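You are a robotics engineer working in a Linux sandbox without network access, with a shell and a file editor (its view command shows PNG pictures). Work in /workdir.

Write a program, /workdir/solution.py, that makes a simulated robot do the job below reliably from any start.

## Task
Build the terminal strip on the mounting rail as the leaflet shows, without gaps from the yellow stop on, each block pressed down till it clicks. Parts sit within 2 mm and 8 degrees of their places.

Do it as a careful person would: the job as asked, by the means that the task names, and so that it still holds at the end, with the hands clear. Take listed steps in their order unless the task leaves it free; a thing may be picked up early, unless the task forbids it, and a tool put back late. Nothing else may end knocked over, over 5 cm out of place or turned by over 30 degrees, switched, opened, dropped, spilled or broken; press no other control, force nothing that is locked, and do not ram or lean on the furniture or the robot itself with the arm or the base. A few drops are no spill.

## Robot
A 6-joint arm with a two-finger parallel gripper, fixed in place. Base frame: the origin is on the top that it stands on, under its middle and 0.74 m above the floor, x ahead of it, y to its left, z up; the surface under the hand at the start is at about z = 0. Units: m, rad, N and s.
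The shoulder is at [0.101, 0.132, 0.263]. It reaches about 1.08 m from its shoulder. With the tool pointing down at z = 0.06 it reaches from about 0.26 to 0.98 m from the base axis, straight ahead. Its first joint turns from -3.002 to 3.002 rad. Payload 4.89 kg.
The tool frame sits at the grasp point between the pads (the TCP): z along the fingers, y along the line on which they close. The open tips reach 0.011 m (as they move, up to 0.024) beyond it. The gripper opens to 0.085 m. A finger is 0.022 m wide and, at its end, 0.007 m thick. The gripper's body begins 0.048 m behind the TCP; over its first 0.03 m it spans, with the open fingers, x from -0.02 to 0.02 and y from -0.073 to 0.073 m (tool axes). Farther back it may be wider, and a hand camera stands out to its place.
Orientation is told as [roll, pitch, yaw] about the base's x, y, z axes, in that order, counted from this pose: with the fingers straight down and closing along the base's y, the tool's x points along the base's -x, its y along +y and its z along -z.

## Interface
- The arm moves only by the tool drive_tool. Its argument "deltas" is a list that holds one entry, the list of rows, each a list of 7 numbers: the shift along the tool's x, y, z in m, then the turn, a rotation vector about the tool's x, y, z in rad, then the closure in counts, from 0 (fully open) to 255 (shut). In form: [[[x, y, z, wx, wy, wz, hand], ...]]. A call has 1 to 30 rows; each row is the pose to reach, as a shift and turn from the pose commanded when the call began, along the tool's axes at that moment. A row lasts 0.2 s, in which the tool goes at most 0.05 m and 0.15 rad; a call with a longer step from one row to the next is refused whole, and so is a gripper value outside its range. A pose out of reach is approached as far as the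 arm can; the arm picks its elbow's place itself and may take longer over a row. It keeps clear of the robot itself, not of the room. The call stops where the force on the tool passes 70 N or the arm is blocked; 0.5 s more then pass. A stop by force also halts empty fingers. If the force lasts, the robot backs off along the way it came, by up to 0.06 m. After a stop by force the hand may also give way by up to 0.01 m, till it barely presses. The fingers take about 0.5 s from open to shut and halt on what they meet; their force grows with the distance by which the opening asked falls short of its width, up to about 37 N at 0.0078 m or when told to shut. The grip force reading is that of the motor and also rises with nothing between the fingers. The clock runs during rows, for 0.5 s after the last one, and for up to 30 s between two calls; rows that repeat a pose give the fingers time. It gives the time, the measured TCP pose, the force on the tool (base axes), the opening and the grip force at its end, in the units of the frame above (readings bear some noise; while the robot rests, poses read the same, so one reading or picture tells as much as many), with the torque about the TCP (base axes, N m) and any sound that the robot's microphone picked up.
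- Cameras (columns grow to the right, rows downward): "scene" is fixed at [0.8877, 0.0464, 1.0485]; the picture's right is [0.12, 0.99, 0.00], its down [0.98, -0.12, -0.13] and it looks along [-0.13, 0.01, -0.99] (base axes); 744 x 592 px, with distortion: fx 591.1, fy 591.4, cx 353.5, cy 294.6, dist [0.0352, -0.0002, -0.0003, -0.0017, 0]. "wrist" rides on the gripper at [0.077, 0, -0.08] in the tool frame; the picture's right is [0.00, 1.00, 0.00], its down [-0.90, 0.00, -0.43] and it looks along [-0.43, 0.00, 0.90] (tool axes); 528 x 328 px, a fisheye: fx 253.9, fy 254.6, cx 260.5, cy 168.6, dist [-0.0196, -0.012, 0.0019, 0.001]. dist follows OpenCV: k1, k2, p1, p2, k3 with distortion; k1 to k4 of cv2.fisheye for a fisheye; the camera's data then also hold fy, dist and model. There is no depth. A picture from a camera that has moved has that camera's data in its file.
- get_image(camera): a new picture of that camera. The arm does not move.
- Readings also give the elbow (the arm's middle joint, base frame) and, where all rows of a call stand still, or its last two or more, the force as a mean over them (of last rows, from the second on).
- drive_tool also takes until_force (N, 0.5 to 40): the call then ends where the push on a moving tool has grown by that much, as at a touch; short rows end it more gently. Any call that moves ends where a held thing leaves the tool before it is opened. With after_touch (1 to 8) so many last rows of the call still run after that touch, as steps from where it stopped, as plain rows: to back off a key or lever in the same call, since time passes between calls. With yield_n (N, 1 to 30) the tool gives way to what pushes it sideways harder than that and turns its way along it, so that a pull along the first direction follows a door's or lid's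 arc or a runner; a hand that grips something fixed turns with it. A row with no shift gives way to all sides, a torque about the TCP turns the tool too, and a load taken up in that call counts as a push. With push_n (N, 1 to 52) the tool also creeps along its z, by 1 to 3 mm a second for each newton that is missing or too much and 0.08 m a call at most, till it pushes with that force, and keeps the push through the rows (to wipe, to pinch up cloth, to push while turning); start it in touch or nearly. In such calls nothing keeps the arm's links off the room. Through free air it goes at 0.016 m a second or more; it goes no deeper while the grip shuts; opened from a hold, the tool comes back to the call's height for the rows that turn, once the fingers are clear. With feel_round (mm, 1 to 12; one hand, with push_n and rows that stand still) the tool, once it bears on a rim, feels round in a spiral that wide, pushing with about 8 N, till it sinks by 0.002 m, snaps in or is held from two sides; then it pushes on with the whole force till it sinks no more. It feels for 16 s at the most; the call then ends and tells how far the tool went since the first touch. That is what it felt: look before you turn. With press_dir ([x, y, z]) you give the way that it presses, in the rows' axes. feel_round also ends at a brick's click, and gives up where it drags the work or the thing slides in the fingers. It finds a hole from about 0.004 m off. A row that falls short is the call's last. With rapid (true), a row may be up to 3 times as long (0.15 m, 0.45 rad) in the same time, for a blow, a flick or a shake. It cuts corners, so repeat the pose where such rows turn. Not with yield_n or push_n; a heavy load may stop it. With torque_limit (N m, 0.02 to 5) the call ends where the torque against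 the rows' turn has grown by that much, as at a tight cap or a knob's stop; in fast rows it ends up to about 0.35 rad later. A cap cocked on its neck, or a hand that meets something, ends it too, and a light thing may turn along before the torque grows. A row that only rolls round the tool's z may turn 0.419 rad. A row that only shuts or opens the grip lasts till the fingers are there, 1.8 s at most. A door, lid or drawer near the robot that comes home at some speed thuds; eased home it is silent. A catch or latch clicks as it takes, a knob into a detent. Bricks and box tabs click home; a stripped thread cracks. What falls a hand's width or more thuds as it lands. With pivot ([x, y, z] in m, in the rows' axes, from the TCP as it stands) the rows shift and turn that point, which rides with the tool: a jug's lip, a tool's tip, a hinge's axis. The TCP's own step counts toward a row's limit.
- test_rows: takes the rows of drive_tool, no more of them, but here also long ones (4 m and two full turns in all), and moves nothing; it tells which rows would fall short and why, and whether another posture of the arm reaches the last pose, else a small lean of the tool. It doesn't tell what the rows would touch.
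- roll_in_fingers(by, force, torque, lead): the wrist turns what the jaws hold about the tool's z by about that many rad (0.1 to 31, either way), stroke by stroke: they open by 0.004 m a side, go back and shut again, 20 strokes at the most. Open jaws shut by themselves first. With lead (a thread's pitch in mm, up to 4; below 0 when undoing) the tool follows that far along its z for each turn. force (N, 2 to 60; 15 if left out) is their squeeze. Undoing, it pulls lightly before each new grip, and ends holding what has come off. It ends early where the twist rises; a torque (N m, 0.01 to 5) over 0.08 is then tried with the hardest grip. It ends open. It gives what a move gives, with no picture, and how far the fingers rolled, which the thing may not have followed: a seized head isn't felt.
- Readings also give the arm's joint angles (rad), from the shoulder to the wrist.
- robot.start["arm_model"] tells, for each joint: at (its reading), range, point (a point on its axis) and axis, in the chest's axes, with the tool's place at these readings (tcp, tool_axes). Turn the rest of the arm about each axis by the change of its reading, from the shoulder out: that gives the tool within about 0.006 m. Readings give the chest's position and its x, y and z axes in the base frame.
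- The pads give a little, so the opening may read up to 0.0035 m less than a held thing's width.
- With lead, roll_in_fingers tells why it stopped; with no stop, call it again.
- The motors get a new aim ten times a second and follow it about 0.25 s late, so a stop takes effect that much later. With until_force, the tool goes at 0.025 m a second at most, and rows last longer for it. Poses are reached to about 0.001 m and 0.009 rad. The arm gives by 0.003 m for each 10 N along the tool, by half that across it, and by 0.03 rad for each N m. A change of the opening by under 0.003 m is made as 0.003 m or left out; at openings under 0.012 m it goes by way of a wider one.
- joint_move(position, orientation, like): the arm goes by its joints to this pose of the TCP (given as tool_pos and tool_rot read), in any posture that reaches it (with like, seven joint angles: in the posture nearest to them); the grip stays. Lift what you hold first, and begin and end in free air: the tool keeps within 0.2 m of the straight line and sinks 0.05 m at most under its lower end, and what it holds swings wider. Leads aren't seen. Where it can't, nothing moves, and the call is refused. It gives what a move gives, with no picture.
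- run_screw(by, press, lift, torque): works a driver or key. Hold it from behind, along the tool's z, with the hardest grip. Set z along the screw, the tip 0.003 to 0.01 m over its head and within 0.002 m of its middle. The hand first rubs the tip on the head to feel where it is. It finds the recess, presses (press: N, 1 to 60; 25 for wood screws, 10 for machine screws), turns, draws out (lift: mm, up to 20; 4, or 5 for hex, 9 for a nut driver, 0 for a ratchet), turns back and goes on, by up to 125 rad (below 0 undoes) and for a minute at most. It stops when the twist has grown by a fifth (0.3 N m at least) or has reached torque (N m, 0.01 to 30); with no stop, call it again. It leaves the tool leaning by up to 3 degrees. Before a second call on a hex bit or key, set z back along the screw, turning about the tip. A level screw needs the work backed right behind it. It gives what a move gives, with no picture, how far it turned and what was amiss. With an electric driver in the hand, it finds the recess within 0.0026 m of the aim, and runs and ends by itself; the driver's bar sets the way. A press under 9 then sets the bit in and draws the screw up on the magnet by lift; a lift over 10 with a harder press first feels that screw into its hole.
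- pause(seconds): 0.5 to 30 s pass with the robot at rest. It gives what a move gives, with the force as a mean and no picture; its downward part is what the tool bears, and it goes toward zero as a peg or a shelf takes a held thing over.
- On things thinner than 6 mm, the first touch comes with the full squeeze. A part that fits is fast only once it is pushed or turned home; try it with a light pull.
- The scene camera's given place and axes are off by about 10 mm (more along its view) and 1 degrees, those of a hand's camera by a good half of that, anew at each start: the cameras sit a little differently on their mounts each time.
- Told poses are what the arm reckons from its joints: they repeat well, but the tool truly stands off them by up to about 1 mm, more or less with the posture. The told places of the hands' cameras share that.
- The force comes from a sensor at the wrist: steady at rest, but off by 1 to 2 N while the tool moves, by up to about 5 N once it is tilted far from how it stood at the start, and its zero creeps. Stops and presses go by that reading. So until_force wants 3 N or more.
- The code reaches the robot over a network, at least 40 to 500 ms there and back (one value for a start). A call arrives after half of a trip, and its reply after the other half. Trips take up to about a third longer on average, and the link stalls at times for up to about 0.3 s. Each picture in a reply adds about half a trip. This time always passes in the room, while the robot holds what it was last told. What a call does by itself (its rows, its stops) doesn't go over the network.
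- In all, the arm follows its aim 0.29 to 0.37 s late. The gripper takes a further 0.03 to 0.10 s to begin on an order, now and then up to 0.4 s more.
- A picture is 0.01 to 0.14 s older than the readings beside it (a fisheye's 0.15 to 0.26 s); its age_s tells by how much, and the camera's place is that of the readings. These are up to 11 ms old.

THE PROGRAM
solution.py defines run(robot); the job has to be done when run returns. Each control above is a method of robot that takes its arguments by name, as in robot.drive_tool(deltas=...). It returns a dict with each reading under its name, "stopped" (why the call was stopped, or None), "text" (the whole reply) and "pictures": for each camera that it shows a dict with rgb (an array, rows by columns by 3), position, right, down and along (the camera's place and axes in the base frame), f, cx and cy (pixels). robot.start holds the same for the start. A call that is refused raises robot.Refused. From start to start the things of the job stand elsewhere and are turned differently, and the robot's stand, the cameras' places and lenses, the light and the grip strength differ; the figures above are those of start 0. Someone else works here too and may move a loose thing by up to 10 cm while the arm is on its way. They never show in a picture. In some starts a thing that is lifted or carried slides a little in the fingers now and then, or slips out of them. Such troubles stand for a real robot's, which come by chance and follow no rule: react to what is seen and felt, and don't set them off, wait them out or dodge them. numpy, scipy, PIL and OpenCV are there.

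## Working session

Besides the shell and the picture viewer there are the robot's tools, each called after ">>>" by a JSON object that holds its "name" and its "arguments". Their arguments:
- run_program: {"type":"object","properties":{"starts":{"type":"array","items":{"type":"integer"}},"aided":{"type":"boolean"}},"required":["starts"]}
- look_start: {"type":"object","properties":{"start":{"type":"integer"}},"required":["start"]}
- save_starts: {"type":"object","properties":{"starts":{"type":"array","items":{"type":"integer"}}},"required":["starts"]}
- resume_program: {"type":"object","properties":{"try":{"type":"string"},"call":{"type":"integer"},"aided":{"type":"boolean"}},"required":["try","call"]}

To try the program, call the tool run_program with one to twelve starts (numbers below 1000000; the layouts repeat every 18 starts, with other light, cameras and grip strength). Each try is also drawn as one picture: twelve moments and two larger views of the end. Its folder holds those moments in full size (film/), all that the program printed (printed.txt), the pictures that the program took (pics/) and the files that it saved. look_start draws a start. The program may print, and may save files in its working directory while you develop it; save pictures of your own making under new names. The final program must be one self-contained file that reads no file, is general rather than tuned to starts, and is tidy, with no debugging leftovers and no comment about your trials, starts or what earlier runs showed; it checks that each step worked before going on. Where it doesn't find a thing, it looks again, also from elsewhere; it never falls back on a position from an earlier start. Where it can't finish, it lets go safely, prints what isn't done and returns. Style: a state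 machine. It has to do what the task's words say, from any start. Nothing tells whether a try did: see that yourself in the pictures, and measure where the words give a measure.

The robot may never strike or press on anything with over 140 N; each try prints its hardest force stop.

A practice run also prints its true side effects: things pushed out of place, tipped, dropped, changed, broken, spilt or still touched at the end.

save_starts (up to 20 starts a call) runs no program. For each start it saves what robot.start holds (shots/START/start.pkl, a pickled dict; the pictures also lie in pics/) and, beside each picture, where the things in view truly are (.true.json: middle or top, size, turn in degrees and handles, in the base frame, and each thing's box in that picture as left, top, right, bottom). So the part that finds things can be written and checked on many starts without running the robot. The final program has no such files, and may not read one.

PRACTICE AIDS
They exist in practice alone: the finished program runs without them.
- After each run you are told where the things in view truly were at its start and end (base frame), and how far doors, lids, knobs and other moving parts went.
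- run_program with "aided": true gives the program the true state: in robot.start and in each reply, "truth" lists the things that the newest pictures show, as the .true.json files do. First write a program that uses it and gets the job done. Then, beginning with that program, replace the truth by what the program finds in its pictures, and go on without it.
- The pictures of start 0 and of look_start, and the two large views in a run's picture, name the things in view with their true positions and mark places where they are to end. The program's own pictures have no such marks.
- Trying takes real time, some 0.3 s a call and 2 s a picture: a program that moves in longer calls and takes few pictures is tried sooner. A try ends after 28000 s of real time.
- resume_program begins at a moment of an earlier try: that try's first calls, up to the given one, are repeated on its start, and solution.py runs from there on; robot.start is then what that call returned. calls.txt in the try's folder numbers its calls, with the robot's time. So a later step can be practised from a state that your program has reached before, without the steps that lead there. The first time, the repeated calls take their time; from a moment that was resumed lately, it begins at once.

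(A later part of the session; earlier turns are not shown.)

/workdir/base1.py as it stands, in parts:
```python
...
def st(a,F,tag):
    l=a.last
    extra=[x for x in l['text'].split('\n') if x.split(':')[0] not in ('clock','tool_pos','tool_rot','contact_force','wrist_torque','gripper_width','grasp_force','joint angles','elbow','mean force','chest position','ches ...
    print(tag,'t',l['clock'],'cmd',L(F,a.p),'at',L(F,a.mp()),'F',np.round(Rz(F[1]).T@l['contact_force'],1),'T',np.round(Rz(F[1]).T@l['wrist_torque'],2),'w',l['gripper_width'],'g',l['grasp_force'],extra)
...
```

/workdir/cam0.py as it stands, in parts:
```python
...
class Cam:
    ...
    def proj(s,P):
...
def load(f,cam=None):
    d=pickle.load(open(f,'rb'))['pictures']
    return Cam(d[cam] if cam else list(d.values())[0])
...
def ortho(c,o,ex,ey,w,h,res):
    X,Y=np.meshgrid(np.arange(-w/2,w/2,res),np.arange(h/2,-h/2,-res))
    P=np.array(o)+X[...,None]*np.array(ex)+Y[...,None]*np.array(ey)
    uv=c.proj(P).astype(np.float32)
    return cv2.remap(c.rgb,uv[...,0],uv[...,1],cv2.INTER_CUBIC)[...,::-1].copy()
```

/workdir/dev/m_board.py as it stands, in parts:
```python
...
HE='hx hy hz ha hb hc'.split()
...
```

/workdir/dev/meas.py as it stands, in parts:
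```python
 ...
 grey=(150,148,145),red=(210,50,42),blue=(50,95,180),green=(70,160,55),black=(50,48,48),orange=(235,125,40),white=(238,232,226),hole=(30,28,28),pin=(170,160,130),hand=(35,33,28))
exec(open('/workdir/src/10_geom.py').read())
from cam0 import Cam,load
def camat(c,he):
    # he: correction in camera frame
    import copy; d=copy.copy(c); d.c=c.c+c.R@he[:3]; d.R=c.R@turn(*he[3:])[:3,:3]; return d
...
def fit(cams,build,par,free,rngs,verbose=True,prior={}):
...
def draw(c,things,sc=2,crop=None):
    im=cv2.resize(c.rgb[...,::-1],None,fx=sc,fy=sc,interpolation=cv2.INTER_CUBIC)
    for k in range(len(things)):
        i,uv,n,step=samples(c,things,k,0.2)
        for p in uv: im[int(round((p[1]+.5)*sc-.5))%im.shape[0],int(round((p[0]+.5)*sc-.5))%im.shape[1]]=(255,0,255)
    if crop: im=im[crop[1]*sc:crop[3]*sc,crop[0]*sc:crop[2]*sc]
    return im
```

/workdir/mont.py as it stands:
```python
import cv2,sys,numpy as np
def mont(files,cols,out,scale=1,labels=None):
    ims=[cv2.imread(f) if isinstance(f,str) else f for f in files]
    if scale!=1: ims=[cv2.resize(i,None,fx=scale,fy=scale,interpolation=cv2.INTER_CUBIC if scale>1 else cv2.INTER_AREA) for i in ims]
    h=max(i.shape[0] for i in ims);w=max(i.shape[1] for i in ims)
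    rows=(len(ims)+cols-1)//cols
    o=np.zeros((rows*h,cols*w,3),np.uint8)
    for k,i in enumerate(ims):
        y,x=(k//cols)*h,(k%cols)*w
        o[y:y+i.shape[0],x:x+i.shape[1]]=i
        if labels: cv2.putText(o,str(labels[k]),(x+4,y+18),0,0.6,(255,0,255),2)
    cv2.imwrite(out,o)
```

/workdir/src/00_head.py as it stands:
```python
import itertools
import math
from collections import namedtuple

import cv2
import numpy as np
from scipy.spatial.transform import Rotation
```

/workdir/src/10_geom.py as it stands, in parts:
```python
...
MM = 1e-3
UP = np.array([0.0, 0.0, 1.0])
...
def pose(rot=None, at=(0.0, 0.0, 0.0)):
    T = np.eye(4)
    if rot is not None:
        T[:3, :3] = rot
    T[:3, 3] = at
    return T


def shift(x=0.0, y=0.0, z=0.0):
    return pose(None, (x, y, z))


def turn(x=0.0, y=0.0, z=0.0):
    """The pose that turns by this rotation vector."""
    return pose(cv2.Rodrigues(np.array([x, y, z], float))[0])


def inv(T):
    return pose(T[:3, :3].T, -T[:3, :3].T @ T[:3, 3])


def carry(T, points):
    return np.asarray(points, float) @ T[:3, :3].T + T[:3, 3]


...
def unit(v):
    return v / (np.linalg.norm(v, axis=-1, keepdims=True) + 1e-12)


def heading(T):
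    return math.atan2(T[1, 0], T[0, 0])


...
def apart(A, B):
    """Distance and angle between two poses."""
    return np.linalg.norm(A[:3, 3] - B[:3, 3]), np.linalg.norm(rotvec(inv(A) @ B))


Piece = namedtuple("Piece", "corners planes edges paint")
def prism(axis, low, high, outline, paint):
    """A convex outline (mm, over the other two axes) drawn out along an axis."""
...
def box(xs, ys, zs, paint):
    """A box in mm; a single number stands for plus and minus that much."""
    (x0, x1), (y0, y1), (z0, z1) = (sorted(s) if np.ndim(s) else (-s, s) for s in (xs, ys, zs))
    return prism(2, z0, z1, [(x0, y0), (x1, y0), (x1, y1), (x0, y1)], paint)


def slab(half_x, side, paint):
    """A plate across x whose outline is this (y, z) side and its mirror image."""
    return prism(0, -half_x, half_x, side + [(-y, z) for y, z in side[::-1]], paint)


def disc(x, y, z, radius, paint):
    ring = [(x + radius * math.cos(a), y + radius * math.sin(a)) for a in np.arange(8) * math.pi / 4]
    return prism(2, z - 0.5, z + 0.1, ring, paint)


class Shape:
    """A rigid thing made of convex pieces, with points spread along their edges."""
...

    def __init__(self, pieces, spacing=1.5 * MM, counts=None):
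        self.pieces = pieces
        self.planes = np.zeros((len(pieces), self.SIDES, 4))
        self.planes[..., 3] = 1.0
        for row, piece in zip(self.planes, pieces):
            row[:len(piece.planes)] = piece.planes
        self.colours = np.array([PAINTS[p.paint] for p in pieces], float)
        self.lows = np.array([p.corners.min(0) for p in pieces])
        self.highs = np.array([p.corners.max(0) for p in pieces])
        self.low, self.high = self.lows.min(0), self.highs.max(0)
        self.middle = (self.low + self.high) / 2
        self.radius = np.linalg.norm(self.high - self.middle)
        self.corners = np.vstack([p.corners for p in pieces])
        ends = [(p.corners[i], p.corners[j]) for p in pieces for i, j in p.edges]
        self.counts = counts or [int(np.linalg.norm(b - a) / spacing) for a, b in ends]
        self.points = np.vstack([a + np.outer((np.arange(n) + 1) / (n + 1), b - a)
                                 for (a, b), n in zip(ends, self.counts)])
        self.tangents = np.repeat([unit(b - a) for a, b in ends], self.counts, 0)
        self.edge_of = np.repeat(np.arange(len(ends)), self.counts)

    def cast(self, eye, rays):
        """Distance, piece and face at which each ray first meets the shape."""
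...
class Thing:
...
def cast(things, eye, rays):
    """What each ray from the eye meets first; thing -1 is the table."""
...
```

```bash
cd /workdir; python3 -c "
import numpy as np,glob
np.set_printoptions(suppress=True,linewidth=150,precision=2)
D=np.load(sorted(glob.glob('runs/*/q.npy'))[-1]); p0=np.array([0.68,0.1,0.15,0,0,0.8])
c=(D[:,1:7]-p0)*1e3; m=(D[:,7:]-p0)*1e3; e=m-c
for t in range(3):
    k=D[:,0]==t; print(t,e[k].mean(0),e[k].std(0),abs(e[k]-e[k].mean(0)).max(0))
k=D[:,0]==0
for i in range(6): print(np.sort(m[k,i])[::2])
print(np.c_[c,m][60:80]); print(m[90:])
"
```

```text
0 [ 0.22  0.26 -0.02 -0.21 -0.17  0.66] [0.28 0.27 0.27 2.29 2.56 2.55] [0.56 0.67 0.79 5.82 7.56 4.9 ]
1 [ 0.32  0.32 -0.2   0.96  0.29  1.33] [0.38 0.32 0.27 2.92 2.54 3.11] [0.73 0.62 0.74 7.21 4.7  5.8 ]
2 [ 0.49  0.53 -0.08  2.    0.    3.  ] [0.11 0.11 0.23 0.   0.   0.  ] [0.21 0.27 0.42 0.   0.   0.  ]
[-3.5 -3.2 -2.8 -2.4 -2.1 -1.7 -1.1 -0.9 -0.6 -0.4 -0.2 -0.1  0.6  0.7  0.8  1.2  1.3  1.4  2.   2.1  2.3  2.3  2.8  3.1  3.3  3.3  3.5  3.6  3.9
  4. ]
[-3.9 -3.3 -3.  -2.2 -1.9 -1.6 -1.1 -1.  -0.7 -0.6 -0.5 -0.3  0.   0.2  0.4  0.6  0.8  0.9  1.   1.8  2.7  2.7  2.8  3.   3.3  3.5  3.6  3.8  3.9
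  4.1]
[-4.  -3.9 -3.6 -3.6 -3.4 -3.1 -2.8 -2.8 -2.2 -1.6 -1.1 -0.8 -0.5 -0.2  0.2  0.3  0.5  0.7  1.4  1.5  2.2  2.4  2.5  3.   3.1  3.2  3.3  3.5  3.6
  4.1]
[-23. -19. -17. -17. -14. -14. -13. -12. -12.  -5.  -5.  -4.  -2.   0.   0.   3.   3.   4.   5.   7.   7.   9.  11.  12.  14.  14.  16.  16.  17.
  19.]
[-21. -16. -14. -12. -10. -10.  -9.  -7.  -5.  -3.  -3.  -3.  -2.   0.   0.   0.   2.   3.   5.   5.   7.   8.   9.  10.  10.  12.  14.  14.  16.
  16.]
[-18. -16. -16. -16. -15. -15. -11. -11.  -9.  -8.  -6.  -4.  -2.  -1.   1.   1.   5.   5.   6.  10.  10.  10.  10.  11.  13.  13.  14.  18.  19.
  22.]
[[ 0.64  0.17 -0.05 -2.44 -4.27 -4.82  1.3   0.7   0.5  -4.   -3.   -4.  ]
 [ 0.16 -0.62  0.95 -3.93 -0.48 -1.05  0.2  -0.2   0.3  -4.   -3.   -4.  ]
 [-0.54  0.5   0.29  2.26 -4.17 -1.47 -0.7   0.7   0.3  -4.   -3.   -4.  ]
 [ 0.04 -0.15 -0.92 -3.06  4.45 -3.37  0.3  -0.1  -0.6  -2.    9.   -4.  ]
 [ 0.7   0.64 -0.22 -0.33  3.24  1.81  0.3   0.7  -0.6   4.    2.    5.  ]
 [ 0.67  0.52  0.38  4.13  3.23 -3.21  0.4   0.7   0.3   3.    2.   -4.  ]
 [ 0.5  -0.83 -0.15 -1.03 -2.98  4.38  1.3  -0.4  -0.6  -3.   -3.    5.  ]
 [-0.81 -0.99 -0.35  4.91 -2.35  3.31 -0.7  -0.1  -0.7   4.    2.    5.  ]
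 [-0.65  0.17  0.92  2.17  4.81  0.75 -0.7   0.9   0.8   4.    2.    5.  ]
 [ 0.97  0.67  0.56  3.88  1.31 -1.44  1.3   0.7   0.1   4.    2.    5.  ]
 [ 0.06 -0.55  0.56 -3.3   0.77  0.36  0.    0.    0.1   4.    2.    5.  ]
 [ 0.34  0.52 -0.78  1.25 -0.86  1.14  0.1   1.1  -1.2   4.    2.    5.  ]
 [ 0.39  0.17  0.47  0.2  -0.37 -2.13  1.2   1.    0.    4.    2.    5.  ]
 [-0.54  0.39  0.39 -3.05  4.72  1.71  0.3   1.    0.1  -2.    9.    5.  ]
 [ 0.06  0.68 -0.03 -0.24 -2.42 -3.44  0.2   1.    0.1  -3.   -3.   -4.  ]
 [ 0.42  0.69  0.36 -1.31  0.76  0.63  1.    1.    0.    2.    0.    3.  ]
 [ 0.87 -0.22 -0.67  3.77  3.95 -4.52  0.9  -0.2  -1.    2.    0.   -6.  ]
 [-0.6   0.27  0.58  1.07 -3.08 -3.82 -0.2   0.    0.    2.    0.   -6.  ]
 [ 0.01  0.63 -0.57 -4.25  0.51 -3.08  0.7   1.3  -0.8   2.    0.   -6.  ]
 [-0.87  0.55  0.64 -1.02 -2.06 -2.23 -0.3   1.4   0.2   2.    0.   -6.  ]]
[[ 0.4  0.4  0.   2.   0.   3. ]
 [ 0.7  0.5 -0.1  2.   0.   3. ]
 [ 0.6  0.6  0.1  2.   0.   3. ]
 [ 0.4  0.5  0.1  2.   0.   3. ]
 [ 0.6  0.5 -0.4  2.   0.   3. ]
 [ 0.4  0.6 -0.3  2.   0.   3. ]
 [ 0.5  0.5 -0.5  2.   0.   3. ]
 [ 0.5  0.8  0.2  2.   0.   3. ]
 [ 0.3  0.4  0.   2.   0.   3. ]
 [ 0.5  0.5  0.1  2.   0.   3. ]]
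```

```bash
cd /workdir/dev; cat > m_small.py <<'E'
from m_board import *
bp=pickle.load(open('board3.pkl','rb'))
def things(p,counts):
    J=[box(p['jx'],p['jy'],(p['jz'],28),'red')]+[box((s*(p['pp']-p['px']),s*(p['pp']+p['px'])),p['py'],(0,p['jz']),'pin') for s in (1,-1)]
    M=lambda c:[box(p['mx'],p['my'],(p['mz'],29),c),slab(p['sx'],[(p['sy2'],0),(p['sy'],p['sc']),(p['sy'],p['mz'])],c)]
    T=lambda n:shift(p[n+'x']*MM,p[n+'y']*MM,p[n+'z']*MM)@turn(0,0,np.radians(p[n+'a']))
    out=[(J,T('A')),(J,T('B')),(M('yellow'),T('Y')),(M('white'),T('W')@turn(np.radians(p['Wb']),0,0)@turn(0,np.radians(p['Wc']),0)@turn(0,0,0)@turn(np.pi/2,0,0)@turn(0,0,np.pi/2)@shift(0,0,-0.0145))]
    out[3]=(M('white'),T('W')@turn(0,np.radians(p['Wc']),0)@turn(np.radians(p['Wb']),0,0)@turn(np.pi/2,0,0)@turn(0,0,np.pi/2)@shift(0,0,-0.0145))
    return [Thing('',Shape(ps,0.001,counts and counts[i]),T) for i,(ps,T) in enumerate(out)]
par={k:bp[k] for k in HE+['bias']}
par.update(Ax=441.5,Ay=-194.5,Az=0,Aa=70,Bx=767.5,By=192.5,Bz=0,Ba=-69,Yx=885.5,Yy=421.5,Yz=0,Ya=-147,Wx=646.5,Wy=-18.5,Wz=9,Wa=46,Wb=0,Wc=14,jx=11,jy=4,jz=13,pp=6.1,px=1.3,py=2.8,mx=4.5,my=19,mz=13,sx=2,sy=5,sy2=3.5,sc=2)
cams=[load(f'/workdir/runs/005_start0/{k}.pkl') for k in 'a0 a1 a4 a5 a6 b0 b1 b2 b5 b6 b7 b8 b10 c1 c2 c3 c5'.split()]
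P=[a+b for a in 'ABYW' for b in 'xyza']+['Wb','Wc']
par,he=fit(cams,things,par,P,[4,3,3,2],False)
fr=[k for k in par if k not in HE+['bias']]
par,he=fit(cams,things,par,fr,[3,2,2],False)
def dr(c,k):
    c=camat(c,he); t=things(par,None); u,v=c.proj(t[k].middle).astype(int); x,y=max(u-40,0),max(v-40,0)
    return draw(c,t,5,(x,y,x+80,y+80))
mont([dr(cams[i],k) for i,k in ((3,0),(4,0),(12,1),(2,3),(14,2))],5,'/workdir/v/a.png')
from cam0 import ortho
c=load('/workdir/runs/008_start0/top2.pkl')
cv2.imwrite('/workdir/v/b.png',cv2.resize(c.rgb[90:230,130:400,::-1],None,fx=4.5,fy=4.5,interpolation=cv2.INTER_CUBIC))
o=np.array([0.493,0.205,0.003]); ex=np.array([0.513,0.858,0]); fr=np.array([0.858,-0.513,0]); up=-fr*0.5+[0,0,0.866]
c=load('/workdir/runs/003_start0/sc.pkl')
a=ortho(camat(load('/workdir/runs/003_start0/leaf1.pkl'),he),o+ex*0.21+up*0.15,ex,up,0.46,0.34,0.0006)
b=cv2.imread('/workdir/v/b.png')
cv2.imwrite('/workdir/v/b.png',np.hstack([b[:a.shape[0]],a]))
E
time python3 m_small.py
```

```text
Ax=442.44 Ay=-195.11 Az=-0.61 Aa=68.86 Bx=766.86 By=193.13 Bz=0.67 Ba=-68.54 Yx=885.74 Yy=422.97 Yz=-0.08 Ya=-146.72 Wx=646.59 Wy=-19.12 Wz=8.58 Wa=47.33 Wb=-3.28 Wc=12.11
Ax=442.45 Ay=-195.07 Az=-0.54 Aa=69.36 Bx=767.00 By=193.34 Bz=0.27 Ba=-68.17 Yx=885.70 Yy=423.22 Yz=-0.36 Ya=-146.48 Wx=646.56 Wy=-19.04 Wz=8.64 Wa=47.48 Wb=-3.35? Wc=12.71 jx=10.71 jy=3.74 jz=13.69 pp=6.13 px=1.72 py=2.77 mx=4.40 my=18.78 mz=13.28 sx=1.93 sy=5.23 sy2=3.21? sc=1.54?
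real	0m1.833s
user	0m2.514s
sys	0m0.162s
```

View /workdir/v/a.png

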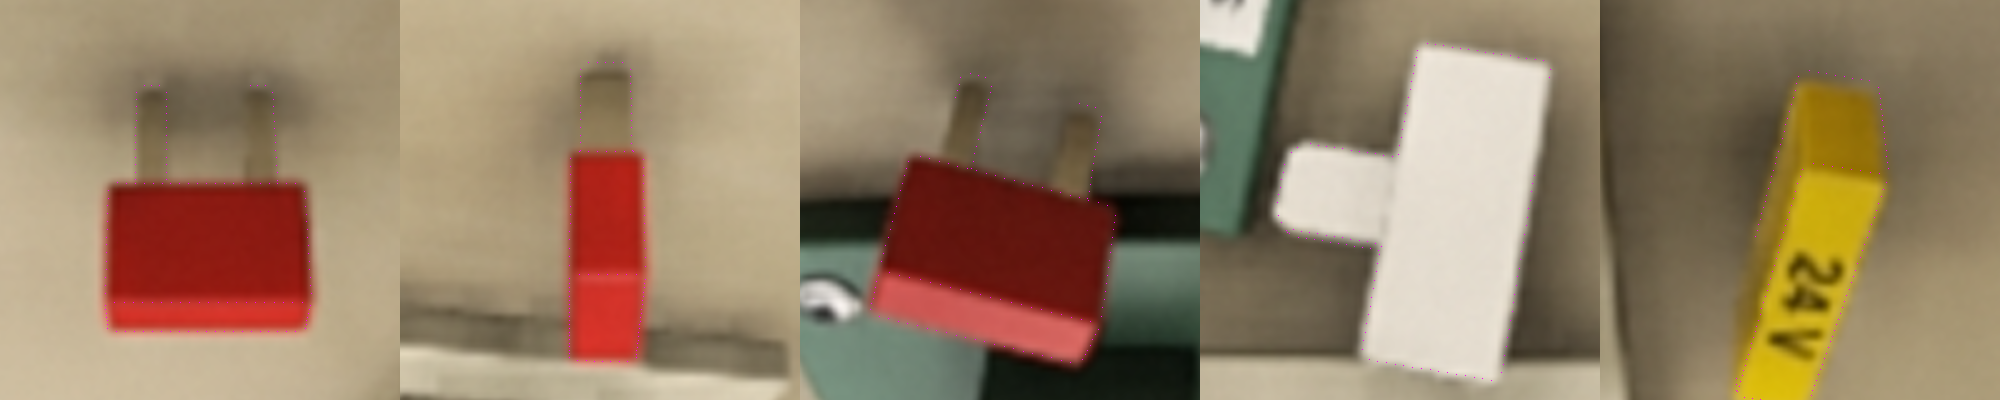

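View /workdir/v/b.png

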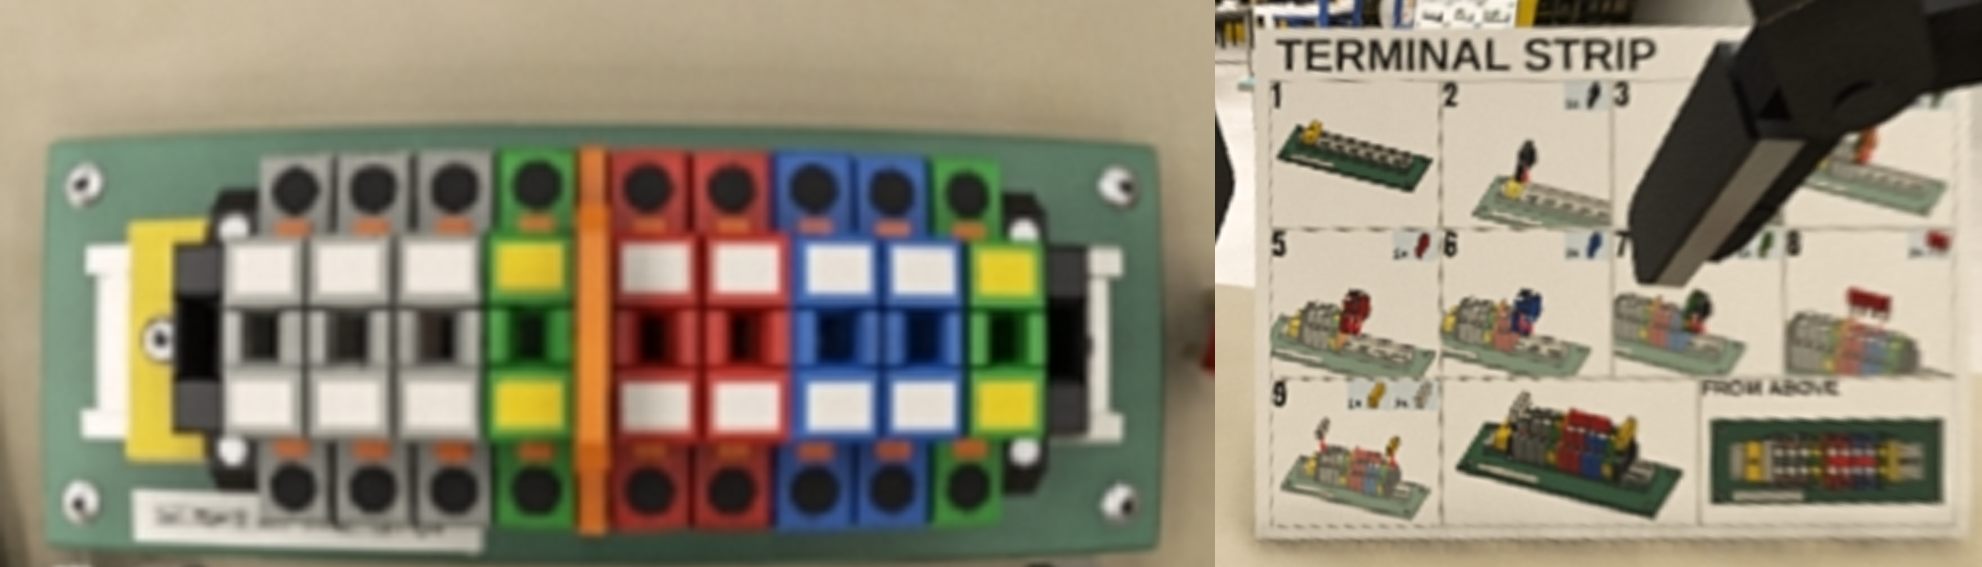

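```bash
cd /workdir; python3 - <<'E'
s=open('src/10_geom.py').read()
s=s.replace("def __init__(self, pieces, spacing=1.5 * MM, counts=None):","def __init__(self, pieces, spacing=1.5 * MM):")
s=s.replace("self.counts = counts or [int(","counts = [int(").replace("self.counts","counts")
open('dev/geom_old.py','w').write(open('src/10_geom.py').read())
open('src/10_geom.py','w').write(s)
m=open('dev/meas.py').read().replace("/workdir/src/10_geom.py","/workdir/dev/geom_old.py"); open('dev/meas.py','w').write(m)
E
cat > src/20_shapes.py <<'E'
# ------------------------------------------------- the things of the job (mm)

PAINTS = {
    "table": (200, 184, 152), "tray": (222, 213, 190), "board": (88, 135, 108),
    "riser": (55, 95, 72), "steel": (215, 212, 203), "slot": (45, 55, 45),
    "label": (228, 222, 210), "yellow": (235, 205, 40), "grey": (150, 148, 145),
    "red": (215, 48, 42), "blue": (50, 95, 180), "green": (70, 160, 55),
    "black": (50, 48, 48), "orange": (235, 125, 40), "white": (238, 232, 226),
    "hole": (30, 28, 28), "pin": (205, 195, 165), "hand": (35, 33, 28),
    "paper": (215, 205, 182), "ink": (50, 65, 45), "print": (150, 150, 125),
}
PLATE_TOP = 8.0         # top of the board and of the trays
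STOP_FACE = -63.5       # where the strip begins, along the board
FOOT_HEIGHT = 21.5      # height of a clicked block's feet
PITCH_PLAY = 0.2        # a block takes this much more rail than its thickness


def board_pieces():
    pieces = [box(115, 42, (0, PLATE_TOP), "board"), box(95, 13.5, (PLATE_TOP, 20), "riser"),
              box(95, 13.5, (20, 21.4), "steel"), box((-79.4, STOP_FACE), 19.5, (25.5, 43.5), "yellow"),
              box((-93.2, -23.1), (-39.1, -28.9), (7, 8.2), "label")]
    for s in (1, -1):
        pieces += [box(95, (s * 12, s * 13.5), (21.4, 26), "steel"),
                   box(95, (s * 12, s * 17.5), (26, 27.5), "steel")]
    for x in range(-50, 76, 25):
        pieces.append(box((x - 7.5, min(x + 7.5, 78)), 3, (21, 21.5), "slot"))
    return pieces


def feet(half_x, half_y, paint):
    return [box(half_x, (s * 17.8, s * half_y), (0, 6), paint) for s in (1, -1)]


def terminal_pieces(paint):
    tag = "yellow" if paint == "green" else "white"
    pieces = [box(5.9, 28, (6, 33.5), paint), box(5.9, 14.2, (33.5, 49), paint),
              box(2.6, 4, (48, 49.05), "hole")] + feet(5.9, 24, paint)
    for s in (1, -1):
        pieces += [box(4.3, (s * 5.8, s * 12.2), (48, 49.1), tag), disc(0, s * 22.2, 33.5, 4.2, "hole")]
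        if paint == "green":
            pieces += [box(6, (s * 4, s * 23), (11, 27.5), tag)]
    return pieces


def end_stop_pieces():
    return [slab(4.9, [(25, 6), (25, 20), (20, 28)], "black"),
            box(4.9, 14, (28, 44), "black")] + feet(4.9, 24, "black")


def partition_pieces():
    return [box(1.9, 28, (6, 36), "orange"),
            slab(1.9, [(17, 36), (17, 53), (13, 58)], "orange")] + feet(1.9, 24, "orange")


def jumper_pieces():
    pins = [box((s * 4.4, s * 7.8), 2.8, (0, 13.7), "pin") for s in (1, -1)]
    return [box(10.9, 3.9, (13.7, 28), "red")] + pins


def marker_pieces(paint):
    return [box(4.5, 19, (13.2, 29), paint), slab(2, [(3.4, 0), (5.3, 1.8), (5.3, 13.2)], paint)]


# A grip site: the part's axis along which the jaws close, the width there, and
# the two faces' extent (low and high, over the other two axes).
Site = namedtuple("Site", "axis width low high")
Kind = namedtuple("Kind", "shape paint sites")


def terminal_kind(paint):
    return Kind(Shape(terminal_pieces(paint)), paint,
                [Site(1, 28.4, (-5.9, 33.5), (5.9, 49)), Site(1, 56, (-5.9, 6), (5.9, 33.5)),
                 Site(0, 11.8, (-14.2, 6), (14.2, 49))])


def marker_kind(paint):
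    return Kind(Shape(marker_pieces(paint), MM), paint,
                [Site(0, 9, (-19, 13.2), (19, 29)), Site(1, 38, (-4.5, 13.2), (4.5, 29)),
                 Site(2, 29, (-2, -3.4), (2, 3.4))])


KINDS = {
    "grey terminal": terminal_kind("grey"),
    "red terminal": terminal_kind("red"),
    "blue terminal": terminal_kind("blue"),
    "earth terminal": terminal_kind("green"),
    "end stop": Kind(Shape(end_stop_pieces()), "black",
                     [Site(1, 28, (-4.9, 28), (4.9, 44)), Site(1, 50, (-4.9, 6), (4.9, 20)),
                      Site(0, 9.8, (-14, 6), (14, 44))]),
    "partition plate": Kind(Shape(partition_pieces()), "orange",
                            [Site(1, 34, (-1.9, 36), (1.9, 53)), Site(1, 56, (-1.9, 6), (1.9, 36)),
                             Site(0, 3.8, (-15, 6), (15, 58))]),
    "jumper": Kind(Shape(jumper_pieces(), MM), "red",
                   [Site(1, 7.8, (-10.9, 13.7), (10.9, 28)), Site(0, 21.8, (-3.9, 13.7), (3.9, 28)),
                    Site(2, 28, (-7.8, -2.8), (7.8, 2.8))]),
    "white marker": marker_kind("white"),
    "yellow marker": marker_kind("yellow"),
}

# The blocks' slots in the two trays: x, y and what the slot is made for.
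TRAY_SLOTS = {
    "first tray": [(-66, 48, "end stop"), (-22, 48, "earth terminal"), (22, 48, "grey terminal"),
                   (66, 48, "blue terminal"), (-22, -48, "grey terminal"), (22, -48, "red terminal")],
    "second tray": [(-66, 48, "red terminal"), (-22, 48, "grey terminal"), (22, 48, "blue terminal"),
                    (66, 48, "earth terminal"), (-22, -48, "partition plate"), (22, -48, "end stop")],
}


def thickness(kind):
    return round(2 * KINDS[kind].shape.high[0] / MM)


def tray_pieces(name):
    pieces = [box(91.5, 87.5, (0, PLATE_TOP), "tray")]
    for x, y, kind in TRAY_SLOTS[name]:
        half = thickness(kind) / 2
        pieces += [box((x + s * (half + 0.4), x + s * (half + 3.3)), (y - 22, y + 22), (PLATE_TOP, 19.4), "tray")
                   for s in (1, -1)]
    side = 66 if name == "first tray" else -66
    for x, outer, inner in ((side, (5.2, 8.4), (2.4, 5.6)), (-side, (11.1, 6.5), (8.3, 3.6))):
        for (dx, dy), zs, paint in ((outer, (PLATE_TOP, 24.3), "tray"), (inner, (24, 24.4), "hole")):
            pieces.append(box((x - dx, x + dx), (-48 - dy, -48 + dy), zs, paint))
    return pieces


def leaflet_pieces():
    """The leaning sheet on its foot; the origin is the middle of its lower edge."""
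    def picture(outline, paint):
        flat = prism(2, 0, 0.5, outline, paint)
        lean = turn(math.radians(60))
        planes = np.c_[flat.planes[:, :3] @ lean[:3, :3].T, flat.planes[:, 3]]
        return Piece(carry(lean, flat.corners), planes, flat.edges, paint)

    pieces = [prism(0, -211, 211, [(0, 0), (152, 263), (152, 0)], "paper"),
              picture([(-199, 226), (-182, 245), (-106, 226), (-116, 207)], "ink"),
              picture([(-91, 41), (-71, 69), (0, 76), (45, 40), (31, 11)], "ink"),
              picture([(62, 20), (62, 70), (200, 70), (200, 20)], "ink"),
              picture([(-199, 279), (-199, 297), (28, 297), (28, 279)], "print")]
    for u, v in ((-41, 200), (57, 200), (157, 210), (-155, 115), (-53, 115), (42, 115), (145, 115), (-152, 28)):
        pieces.append(picture([(u - 42, v - 5), (u - 30, v + 17), (u + 42, v), (u + 32, v - 18)], "print"))
    return pieces


FIXTURES = {
    "board": Shape(board_pieces(), 2.5 * MM),
    "first tray": Shape(tray_pieces("first tray"), 2.5 * MM),
    "second tray": Shape(tray_pieces("second tray"), 2.5 * MM),
    "leaflet": Shape(leaflet_pieces(), 20 * MM),
}

# The leaflet's steps 2 to 7, from the yellow stop on.
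STRIP = ["end stop", "grey terminal", "grey terminal", "grey terminal", "earth terminal",
         "partition plate", "red terminal", "red terminal", "blue terminal", "blue terminal",
         "earth terminal", "end stop"]
# Its steps 8 and 9: a plug, and the blocks of the strip that take it.
PLUGS = [("jumper", (6, 7)), ("jumper", (8, 9)), ("white marker", (0,)), ("yellow marker", (11,))]

Seat = namedtuple("Seat", "kind T hosts")


def leaflet_seats():
    """Every part's place in the board's frame, in the order of the leaflet."""
    seats, x = [], STOP_FACE
    for kind in STRIP:
        pitch = thickness(kind) + PITCH_PLAY
        seats.append(Seat(kind, shift((x + pitch / 2) * MM, 0, FOOT_HEIGHT * MM), ()))
        x += pitch
    for kind, hosts in PLUGS:
        host_top = FOOT_HEIGHT * MM + KINDS[STRIP[hosts[0]]].shape.high[2]
        x = np.mean([seats[h].T[0, 3] for h in hosts])
        seats.append(Seat(kind, shift(x, 0, host_top - KINDS[kind].shape.lows[0, 2]), hosts))
    return seats


SEATS = leaflet_seats()


def stocked(name, T):
    """A fixture at this pose, with the blocks that its slots are made for."""
    blocks = [Thing(kind, KINDS[kind].shape, T @ shift(x * MM, y * MM, PLATE_TOP * MM))
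              for x, y, kind in TRAY_SLOTS.get(name, [])]
    return [Thing(name, FIXTURES[name], T)] + blocks


E
cat > src/30_view.py <<'E'
# ------------------------------------------------------------------ pictures


class Mount:
    """The small correction of a camera's told pose, in the camera's own frame."""

    def __init__(self):
        self.T = np.eye(4)


class View:
    """A picture with its camera. Colours are scaled so that the table has its usual colour."""

    def __init__(self, picture, mount, hand=None):
        axes = np.array([picture["right"], picture["down"], picture["along"]], float).T
        self.told = pose(Rotation.from_matrix(axes).as_matrix(), picture["position"])
        self.mount, self.hand = mount, hand
        self.fisheye = picture["model"] == "fisheye"
        self.K = np.array([[picture["f"], 0, picture["cx"]], [0, picture["fy"], picture["cy"]], [0, 0, 1]])
        self.dist = np.array(picture["dist"], float)
        raw = np.asarray(picture["rgb"], np.float32)
        self.height, self.width = raw.shape[:2]
        self.valid = np.zeros(raw.shape[:2], bool)
        self.valid[4:-4, 4:-4] = True
        if self.fisheye:
            rows, columns = np.indices(raw.shape[:2])
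            self.valid &= np.hypot(columns - self.K[0, 2], rows - self.K[1, 2]) < 0.93 * self.K[0, 0]
        self.rgb = raw * (np.array(PAINTS["table"]) / self.table_colour(raw)).astype(np.float32)

    def table_colour(self, raw):
        """The commonest bright, warm colour."""
        pixels = raw[self.valid][::7]
        pixels = pixels[pixels.sum(1) > 200]
        if len(pixels) < 50:
            return np.array(PAINTS["table"], float)
        hues = tint(pixels)[:, :2]
        warm = (np.abs(hues - tint(PAINTS["table"])[:2]) < 0.06).all(1)
        if warm.sum() > 50:
            pixels, hues = pixels[warm], hues[warm]
        tries = hues[::max(1, len(hues) // 60)]
        near = np.linalg.norm(hues[None] - tries[:, None], axis=2) < 0.012
        return np.median(pixels[near[near.sum(1).argmax()]], axis=0)

    @property
    def T(self):
        return self.told @ self.mount.T

    @property
    def eye(self):
        return self.T[:3, 3]

    def project(self, points):
        T = self.T
        x, y, z = np.moveaxis((np.asarray(points, float) - T[:3, 3]) @ T[:3, :3], -1, 0)
        if self.fisheye:
            r = np.hypot(x, y) + 1e-12
            angle = np.minimum(np.arctan2(r, z), 1.4)
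            scale = angle * np.polyval([*self.dist[::-1], 1], angle ** 2) / r
            a, b = x * scale, y * scale
        else:
            x, y = (np.clip(c / np.maximum(z, 1e-3), -3, 3) for c in (x, y))
            k1, k2, p1, p2, k3 = self.dist
            r2 = x * x + y * y
            scale = 1 + r2 * (k1 + r2 * (k2 + r2 * k3))
            a = x * scale + 2 * p1 * x * y + p2 * (r2 + 2 * x * x)
            b = y * scale + p1 * (r2 + 2 * y * y) + 2 * p2 * x * y
        return np.stack([self.K[0, 0] * a + self.K[0, 2], self.K[1, 1] * b + self.K[1, 2]], -1)

    def rays(self, pixels):
        pixels = np.asarray(pixels, float).reshape(-1, 1, 2)
        undistort = cv2.fisheye.undistortPoints if self.fisheye else cv2.undistortPoints
        flat = undistort(pixels, self.K, self.dist).reshape(-1, 2)
        return unit(np.c_[flat, np.ones(len(flat))] @ self.T[:3, :3].T)

    def at_height(self, pixels, z):
        rays = self.rays(pixels)
        return self.eye + rays * ((z - self.eye[2]) / np.minimum(rays[:, 2], -0.05))[:, None]

    def index(self, pixels):
        """Rows and columns of these pixels, held inside the picture."""
        return (np.clip(np.rint(pixels[..., 1]), 0, self.height - 1).astype(int),
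                np.clip(np.rint(pixels[..., 0]), 0, self.width - 1).astype(int))

    def shows(self, pixels):
        return self.valid[self.index(pixels)]

    def pixel_size(self, point):
        return np.linalg.norm(point - self.eye) / self.K[0, 0]


def tint(rgb):
    """Two hue coordinates, which shade hardly changes, and the log of the brightness."""
    rgb = np.asarray(rgb, np.float32)
    total = rgb.sum(-1) + 60
    return np.stack([(rgb[..., 0] - rgb[..., 1]) / total, (rgb[..., 1] - rgb[..., 2]) / total, np.log(total)], -1)


def likeness(rgb, paint):
    """From 0 to 1, how much these colours look like the paint, lit or in shade."""
    have = tint(rgb)
    best = 0
    for light in (1.0, 0.6):
        want = tint(np.array(PAINTS[paint]) * light)
        spread = 0.02 + 0.25 * np.linalg.norm(want[:2])
        best = np.maximum(best, np.exp(-0.5 * (((have - want) / [spread, spread, 0.22]) ** 2).sum(-1)))
    return best


def peaks(field, radius, count, least):
    """The highest local maxima of a picture-sized field, as pixels."""
    size = 2 * max(1, int(radius)) + 1
    rows, columns = np.nonzero((field >= cv2.dilate(field, np.ones((size, size), np.uint8))) & (field > least))
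    order = np.argsort(-field[rows, columns])[:count]
    return np.c_[columns, rows][order].astype(float)


# ------------------------------------------- finding the board, trays and leaflet

# Patches of colour from which a search starts: point (mm), paint and radius (mm).
ANCHORS = {
    "board": [((-71, 0, 43), "yellow", 8), ((0, 30, 8), "board", 10)],
    "first tray": [((66, 48, 40), "blue", 8), ((22, -48, 40), "red", 8)],
    "second tray": [((22, 48, 40), "blue", 8), ((-22, -48, 40), "orange", 6)],
    "leaflet": [((131, 22, 39), "ink", 22), ((-20, 22, 39), "ink", 22), ((-153, 113, 196), "ink", 12)],
}


def contrast_space(rgb):
    have = tint(rgb)
    return have * np.array([4, 4, 1], np.float32)


def probe_of(name):
    """Points on and round a fixture as seen from above, with their colours."""
    things = stocked(name, np.eye(4))
    shape = things[0].shape
    rim = 0 if name == "leaflet" else 0.012
    grid = np.stack(np.meshgrid(*(np.arange(shape.low[a] - rim, shape.high[a] + rim, 0.002) for a in (0, 1))), -1)
    eye = shape.middle + 30 * UP
    rays = unit(np.c_[grid.reshape(-1, 2), np.zeros(grid.size // 2)] - eye)
    hits = cast(things, eye, rays)
    points = eye + rays * hits.far[:, None]
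    keep = []
    for colour in np.unique(hits.colour, axis=0):
        rows = np.flatnonzero((hits.colour == colour).all(1) & ((hits.thing >= 0) | (rim > 0)))
        keep += list(np.random.default_rng(0).permutation(rows)[:int(1.3 * len(rows) ** 0.55)])
    return points[keep], contrast_space(hits.colour[keep])


def correlate(view, picture, probe, places):
    """How well the probe's colours match the picture with the fixture at each (x, y, yaw)."""
    points, colours = probe
    c, s = np.cos(places[:, 2:]), np.sin(places[:, 2:])
    world = np.stack([places[:, :1] + c * points[:, 0] - s * points[:, 1],
                      places[:, 1:2] + s * points[:, 0] + c * points[:, 1],
                      np.broadcast_to(points[:, 2], (len(places), len(points)))], -1)
    index = view.index(view.project(world))
    seen = view.valid[index][..., None].astype(np.float32)
    count = seen.sum(1, keepdims=True) + 1e-3
    have, want = (seen * (v - (v * seen).sum(1, keepdims=True) / count) for v in (picture[index], colours))
    norm = np.sqrt(((have ** 2).sum((1, 2)) + 0.01 * len(points)) * (want ** 2).sum((1, 2))) + 1e-6
    return (have * want).sum((1, 2)) / norm * (count[:, 0, 0] / len(points)) ** 0.35


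def search_fixture(view, name):
    """The best pose of a fixture in one picture, and its score (1 is perfect)."""
    probe = probe_of(name)
    pixel = view.eye[2] / view.K[0, 0]
    yaws = np.arange(0, 2 * math.pi, math.radians(7.5))
    places = [np.zeros((1, 3))]
    for point, paint, radius in ANCHORS[name]:
        x, y, z = np.array(point) * MM
        field = cv2.GaussianBlur((likeness(view.rgb, paint) * view.valid).astype(np.float32), (0, 0),
                                 0.7 * radius * MM / pixel)
        for spot in peaks(field, 2 * radius * MM / pixel, 14, 0.03):
            at = view.at_height(spot, z)[0]
            places.append(np.c_[at[0] - x * np.cos(yaws) + y * np.sin(yaws),
                                at[1] - x * np.sin(yaws) - y * np.cos(yaws), yaws])
    places = np.vstack(places)
    random = np.random.default_rng(0)
    for blur, keep, spread in ((6, 30, 12), (5, 20, 8), (4, 12, 5), (3, 8, 3), (2, 4, 2), (1.5, 3, 1), (1.5, 1, 0)):
        picture = contrast_space(cv2.GaussianBlur(view.rgb, (0, 0), max(0.6, blur * MM / pixel)))
        scores = correlate(view, picture, probe, places)
        best = places[np.argsort(-scores)[:keep]]
        jitter = random.normal(size=(40, len(best), 3)) * spread * np.array([MM, MM, 0.007])
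        places = np.vstack([best, (best + jitter).reshape(-1, 3)])
    x, y, yaw = best[0]
    return shift(x, y) @ turn(0, 0, yaw), float(scores.max())


E
cat > dev/L.py <<'E'
import glob,pickle,json,sys,os,time
sys.path.insert(0,'/workdir')
from mont import mont
for _f in sorted(glob.glob('/workdir/src/*.py')): exec(compile(open(_f).read(),_f,'exec'))
np.set_printoptions(suppress=True,precision=2,linewidth=160)
def start(s): return pickle.load(open(f'/workdir/shots/{s}/start.pkl','rb'))
def truth(s): return json.load(open(f'/workdir/shots/{s}/pics/000_scene.true.json'))['things']
def true_trays(s):
    t=truth(s); out={}
    part=[x for x in t if x['name']=='partition plate'][0]
    for name in TRAY_SLOTS:
        best=None
        for b in [x for x in t if x['name']=='blue terminal']:
            sl=[q for q in TRAY_SLOTS[name] if q[2]=='blue terminal'][0]
            T=shift(*b['centre'][:2])@turn(0,0,np.radians(b['yaw']))@shift(-sl[0]*MM,-sl[1]*MM)
            e=0;A=[];Bq=[]
            for x,y,k in TRAY_SLOTS[name]:
                p=carry(T,[x*MM,y*MM,0])[:2]; c=min((q for q in t if q['name']==k),key=lambda q:np.linalg.norm(q['centre'][:2]-p))
                e+=np.linalg.norm(c['centre'][:2]-p); A.append(complex(x,y)*MM);Bq.append(complex(*c['centre'][:2]))
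            if best is None or e<best[0]:
                A=np.array(A);Bq=np.array(Bq); a=np.angle(((Bq-Bq.mean())*np.conj(A-A.mean())).sum()); o=Bq.mean()-A.mean()*np.exp(1j*a)
                best=(e,shift(o.real,o.imag)@turn(0,0,a))
        out[name]=best[1]
    return out
def bgr(v): return np.clip(v.rgb,0,255).astype(np.uint8)[...,::-1].copy()
def wire(im,v,things,sc=1,off=(0,0),col=(255,0,255)):
    for th in things:
        P=carry(th.T,th.shape.points); d=P-v.eye; far=np.linalg.norm(d,axis=1)
        h=cast(things,v.eye,d/far[:,None]); uv=(v.project(P[h.far>far-0.001])-off+0.5)*sc-0.5
        uv=np.rint(uv).astype(int); ok=(uv>=0).all(1)&(uv[:,0]<im.shape[1])&(uv[:,1]<im.shape[0])
        im[uv[ok,1],uv[ok,0]]=col
    return im
E
cat > dev/t_fix.py <<'E'
from L import *
R={}
for s in range(36):
    d=start(s); tt=true_trays(s); line=f'{s:2d}'; t0=time.time()
    v=View(d['pictures']['scene'],Mount()); r={}
    for n in FIXTURES:
        T,sc=search_fixture(v,n); r[n]=T
        line+=f' | {n[:6]} {sc:.2f}'
        if n in tt: line+=' %4.0f %3.0f'%(apart(T,tt[n])[0]*1e3,np.degrees(apart(T,tt[n])[1]))
        if n=='leaflet':
            q=inv(r['board'])@T; line+=' %4.0f %4.0f %3.0f'%(q[0,3]*1e3,q[1,3]*1e3,np.degrees(heading(q)))
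    for n in tt:
        q=inv(r['board'])@tt[n]; line+=' | %4.0f %4.0f %3.0f'%(q[0,3]*1e3,q[1,3]*1e3,np.degrees(heading(q)))
    R[s]=r; print(line,'%.1fs'%(time.time()-t0))
pickle.dump(R,open('coarse.pkl','wb'))
E
cd dev; python3 t_fix.py
```

```text
 0 | board 0.78 | first  0.67   18   1 | second 0.70   14   1 | leafle 0.72  145  259  14 | -214  -69  12 |  264   12   0 1.6s
 1 | board 0.60 | first  0.61    7   1 | second 0.56   13   1 | leafle 0.74   37  215 -15 | -259 -113   1 |  272  -10 -23 1.5s
 2 | board 0.35 | first  0.71   18   1 | second 0.64   18   0 | leafle 0.71 -450   57 106 | -172 -190  96 | -342  290  96 1.5s
 3 | board 0.73 | first  0.66   22   0 | second 0.65   23   2 | leafle 0.65  -67  187   7 | -226  -48  16 |  256  -23  -1 1.5s
 4 | board 0.76 | first  0.69   32   1 | second 0.69   33   1 | leafle 0.67   56  182 -10 | -303  -72  16 |  240  -40  -7 1.5s
 5 | board 0.77 | first  0.72   17   1 | second 0.61   10   1 | leafle 0.71  100  262   1 | -236 -101   5 |  301   39  35 1.5s
 6 | board 0.77 | first  0.59    9   2 | second 0.74    8   1 | leafle 0.71  -12  263   4 | -210  100 -17 |  229   12 -10 1.5s
 7 | board 0.79 | first  0.69   19   1 | second 0.69   17   2 | leafle 0.70  113  215   2 | -236  -92   9 |  232   -5  -7 1.5s
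 8 | board 0.73 | first  0.73   21   1 | second 0.66   30   1 | leafle 0.71  105  226  -3 | -241 -140  -7 |  249   -3 -20 1.5s
 9 | board 0.69 | first  0.71   11   0 | second 0.67   14   2 | leafle 0.70  -79  286   1 | -233   -9   2 |  214  107  28 1.4s
10 | board 0.72 | first  0.70   19   0 | second 0.66   28   0 | leafle 0.52  139   -2 -178 | -207  -84 -24 |  244   97  -6 1.5s
11 | board 0.74 | first  0.72   17   0 | second 0.59   13   1 | leafle 0.69   88  248  -2 | -225 -156   9 |  233   92 -22 1.4s
12 | board 0.71 | first  0.73   19   0 | second 0.67   24   1 | leafle 0.71  107  226   5 | -288  -48  -5 |  248   69   3 1.5s
13 | board 0.70 | first  0.70   30   1 | second 0.40  451 159 | leafle 0.67  125  248  -4 | -273   76 -21 |  241   58 -35 1.5s
14 | board 0.73 | first  0.65   13   2 | second 0.68   22   1 | leafle 0.59    6  250   8 | -257  101  -5 |  278  -20  12 1.6s
15 | board 0.68 | first  0.74   13   0 | second 0.62   19   1 | leafle 0.71   38  229  -1 | -197 -126 -12 |  254   71   7 1.5s
16 | board 0.72 | first  0.69    7   1 | second 0.63   11   0 | leafle 0.67  -80  259  -5 | -238   22 -15 |  229  103  15 1.5s
17 | board 0.73 | first  0.69   16   0 | second 0.63   23   1 | leafle 0.69 -126  269   8 | -217   59   6 |  278  106  12 1.5s
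18 | board 0.79 | first  0.69   13   2 | second 0.70   18   0 | leafle 0.72  145  252  14 | -209  -56  11 |  270   15  -1 1.5s
19 | board 0.69 | first  0.74   12   0 | second 0.61   24   0 | leafle 0.71   24  214 -15 | -264 -103   2 |  265    8 -22 1.4s
20 | board 0.77 | first  0.70   21   0 | second 0.69   18   1 | leafle 0.66   79  268   1 | -258   95 -10 |  250  128 -10 1.4s
21 | board 0.69 | first  0.72   11   0 | second 0.63    9   1 | leafle 0.71  -66  183   6 | -233  -33  15 |  250  -11  -2 1.5s
22 | board 0.78 | first  0.79    9   0 | second 0.60   18   1 | leafle 0.72   60  179 -11 | -270  -51  16 |  272  -16  -7 1.4s
23 | board 0.79 | first  0.69   22   1 | second 0.67   13   1 | leafle 0.53   54   -6 178 | -266  -95   5 |  272   41  34 1.5s
24 | board 0.74 | first  0.59   12   1 | second 0.71   20   0 | leafle 0.69  -13  258   4 | -201  110 -15 |  240   36  -8 1.5s
25 | board 0.76 | first  0.72   15   2 | second 0.69   22   1 | leafle 0.60  120  216   2 | -213  -84   7 |  257  -12  -9 1.5s
26 | board 0.76 | first  0.76   19   0 | second 0.29  443  71 | leafle 0.72  103  221  -2 | -230 -137  -6 |  257   11 -19 1.5s
27 | board 0.71 | first  0.69   19   0 | second 0.70   23   1 | leafle 0.70  -77  289   0 | -210   -5   2 |  239  107  27 1.6s
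28 | board 0.76 | first  0.73    8   1 | second 0.68    5   1 | leafle 0.68  -73  234   7 | -212 -102 -23 |  239   81  -6 1.6s
29 | board 0.76 | first  0.68   12   1 | second 0.70   22   0 | leafle 0.71   87  259  -3 | -225 -158   8 |  234   87 -22 1.6s
30 | board 0.38 | first  0.71   25   0 | second 0.63   26   1 | leafle 0.67 -339  163 112 |   43 -159 103 | -234  314 111 1.6s
31 | board 0.67 | first  0.70   30   2 | second 0.45   34   1 | leafle 0.73  125  253  -1 | -234   97 -22 |  280   75 -35 1.6s
32 | board 0.66 | first  0.74   20   1 | second 0.57   27   1 | leafle 0.69    9  252   8 | -275   89  -5 |  260  -31  12 1.7s
33 | board 0.71 | first  0.73   12   0 | second 0.66    3   3 | leafle 0.62   38  226  -0 | -207 -144 -11 |  240   59   8 1.6s
34 | board 0.73 | first  0.73   14   0 | second 0.61   13   1 | leafle 0.73  -81  263  -5 | -261   38 -16 |  207  109  14 1.6s
35 | board 0.73 | first  0.72   21   0 | second 0.63   26   1 | leafle 0.70 -126  273   7 | -224   66   6 |  271  121  13 1.6s
```

```bash
cd /workdir/dev; cat > t.py <<'E'
from L import *
R=pickle.load(open('coarse.pkl','rb'))
for s,o in ((2,20),(30,12)):
    v=View(start(s)['pictures']['scene'],Mount()); T=R[o]['board']
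    print(v.table_colour(start(s)['pictures']['scene']['rgb'].astype(np.float32)))
    for pt in ((-71,10,43),(0,30,8),(0,-25,8)):
        p=v.project(carry(T,np.array(pt)*MM)); print(p,v.rgb[v.index(p)])
    pixel=v.eye[2]/v.K[0,0]
    for point, paint, radius in ANCHORS['board']:
        field = cv2.GaussianBlur((likeness(v.rgb, paint) * v.valid).astype(np.float32), (0, 0), 0.7 * radius * MM / pixel)
        pk=peaks(field, 2 * radius * MM / pixel, 14, 0.03); print(paint,[(int(a),int(b),round(float(field[int(b),int(a)]),2)) for a,b in pk])
    pl=np.array([T[0,3],T[1,3],heading(T)])+np.random.randn(3000,3)*[0.015,0.015,0.03]
    for blur in (6,3,1.5):
        sc=correlate(v,contrast_space(cv2.GaussianBlur(v.rgb,(0,0),blur*MM/pixel)),probe_of('board'),pl); print(blur,sc.max())
E
python3 t.py
```

```text
[169. 151. 119.]
[383.07 340.69] [301.78 310.73 316.77]
[412.98 319.5 ] [292.31 296.11 300.17]
[429.15 346.25] [158.58 146.23 123.9 ]
yellow [(387, 381, 0.57), (371, 350, 0.4), (405, 149, 0.25), (236, 337, 0.23), (527, 184, 0.22), (442, 131, 0.19), (231, 321, 0.19), (243, 112, 0.17), (366, 159, 0.16), (518, 166, 0.15), (331, 176, 0.13), (313, 101, 0.1), (290, 181, 0.08), (259, 173, 0.06)]
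board [(372, 175, 0.42), (450, 122, 0.37), (451, 322, 0.36), (271, 114, 0.36), (396, 147, 0.3), (359, 364, 0.29), (327, 183, 0.28), (434, 293, 0.2), (386, 317, 0.17), (583, 267, 0.09), (600, 277, 0.09), (427, 53, 0.09), (234, 331, 0.08), (281, 175, 0.08)]
6 0.39121526
3 0.540611
1.5 0.62025803
[159. 157. 136.]
[317.07 306.2 ] [261.64 225.02  68.18]
[365.94 292.79] [173.58 164.08 139.71]
[373.17 329.67] [251.57 243.77 232.47]
yellow [(306, 309, 0.67), (338, 330, 0.5), (335, 312, 0.45), (491, 126, 0.28), (156, 322, 0.25), (156, 336, 0.24), (292, 29, 0.23), (590, 203, 0.21), (439, 127, 0.2), (593, 182, 0.19), (390, 138, 0.17), (544, 115, 0.17), (162, 355, 0.15), (338, 132, 0.13)]
board [(448, 329, 0.59), (407, 336, 0.57), (318, 344, 0.52), (444, 149, 0.46), (556, 105, 0.42), (333, 41, 0.38), (444, 288, 0.37), (383, 146, 0.37), (353, 302, 0.36), (480, 121, 0.36), (416, 292, 0.36), (285, 37, 0.26), (14, 53, 0.16), (472, 31, 0.13)]
6 0.42653728
3 0.5628759
1.5 0.64885235
```

```bash
cd /workdir/dev; cat > t.py <<'E'
from L import *
ims=[]
for s in (3,5,8,15):
    d=start(s); v=View(d['pictures']['scene'],Mount())
    T=pose(Rotation.from_euler('xyz',d['tool_rot']).as_matrix()@TOOL_DOWN,d['tool_pos'])
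    c=v.project(carry(T,[0,0,-0.08])).astype(int); x0,y0=np.clip(c[0]-110,0,524),np.clip(c[1]-110,0,372)
    im=cv2.resize((255*(bgr(v)[y0:y0+220,x0:x0+220]/255.)**0.55).astype(np.uint8),None,fx=2.2,fy=2.2,interpolation=cv2.INTER_CUBIC)
    for p,col in (([0,0,0],(0,0,255)),([0.077,0,-0.08],(0,255,0)),([0,0,-0.142],(255,0,0)),([0,0,-0.242],(255,0,0)),([-0.077,0,-0.08],(0,255,255)),([-0.1,0,-0.142],(0,255,255))):
        q=((v.project(carry(T,p))-[x0,y0])*2.2).astype(int); cv2.circle(im,tuple(map(int,q)),4,col,-1)
    ims.append(im)
mont(ims,4,'/workdir/v/a.png')
E
python3 t.py
```

```text
(no output)
```

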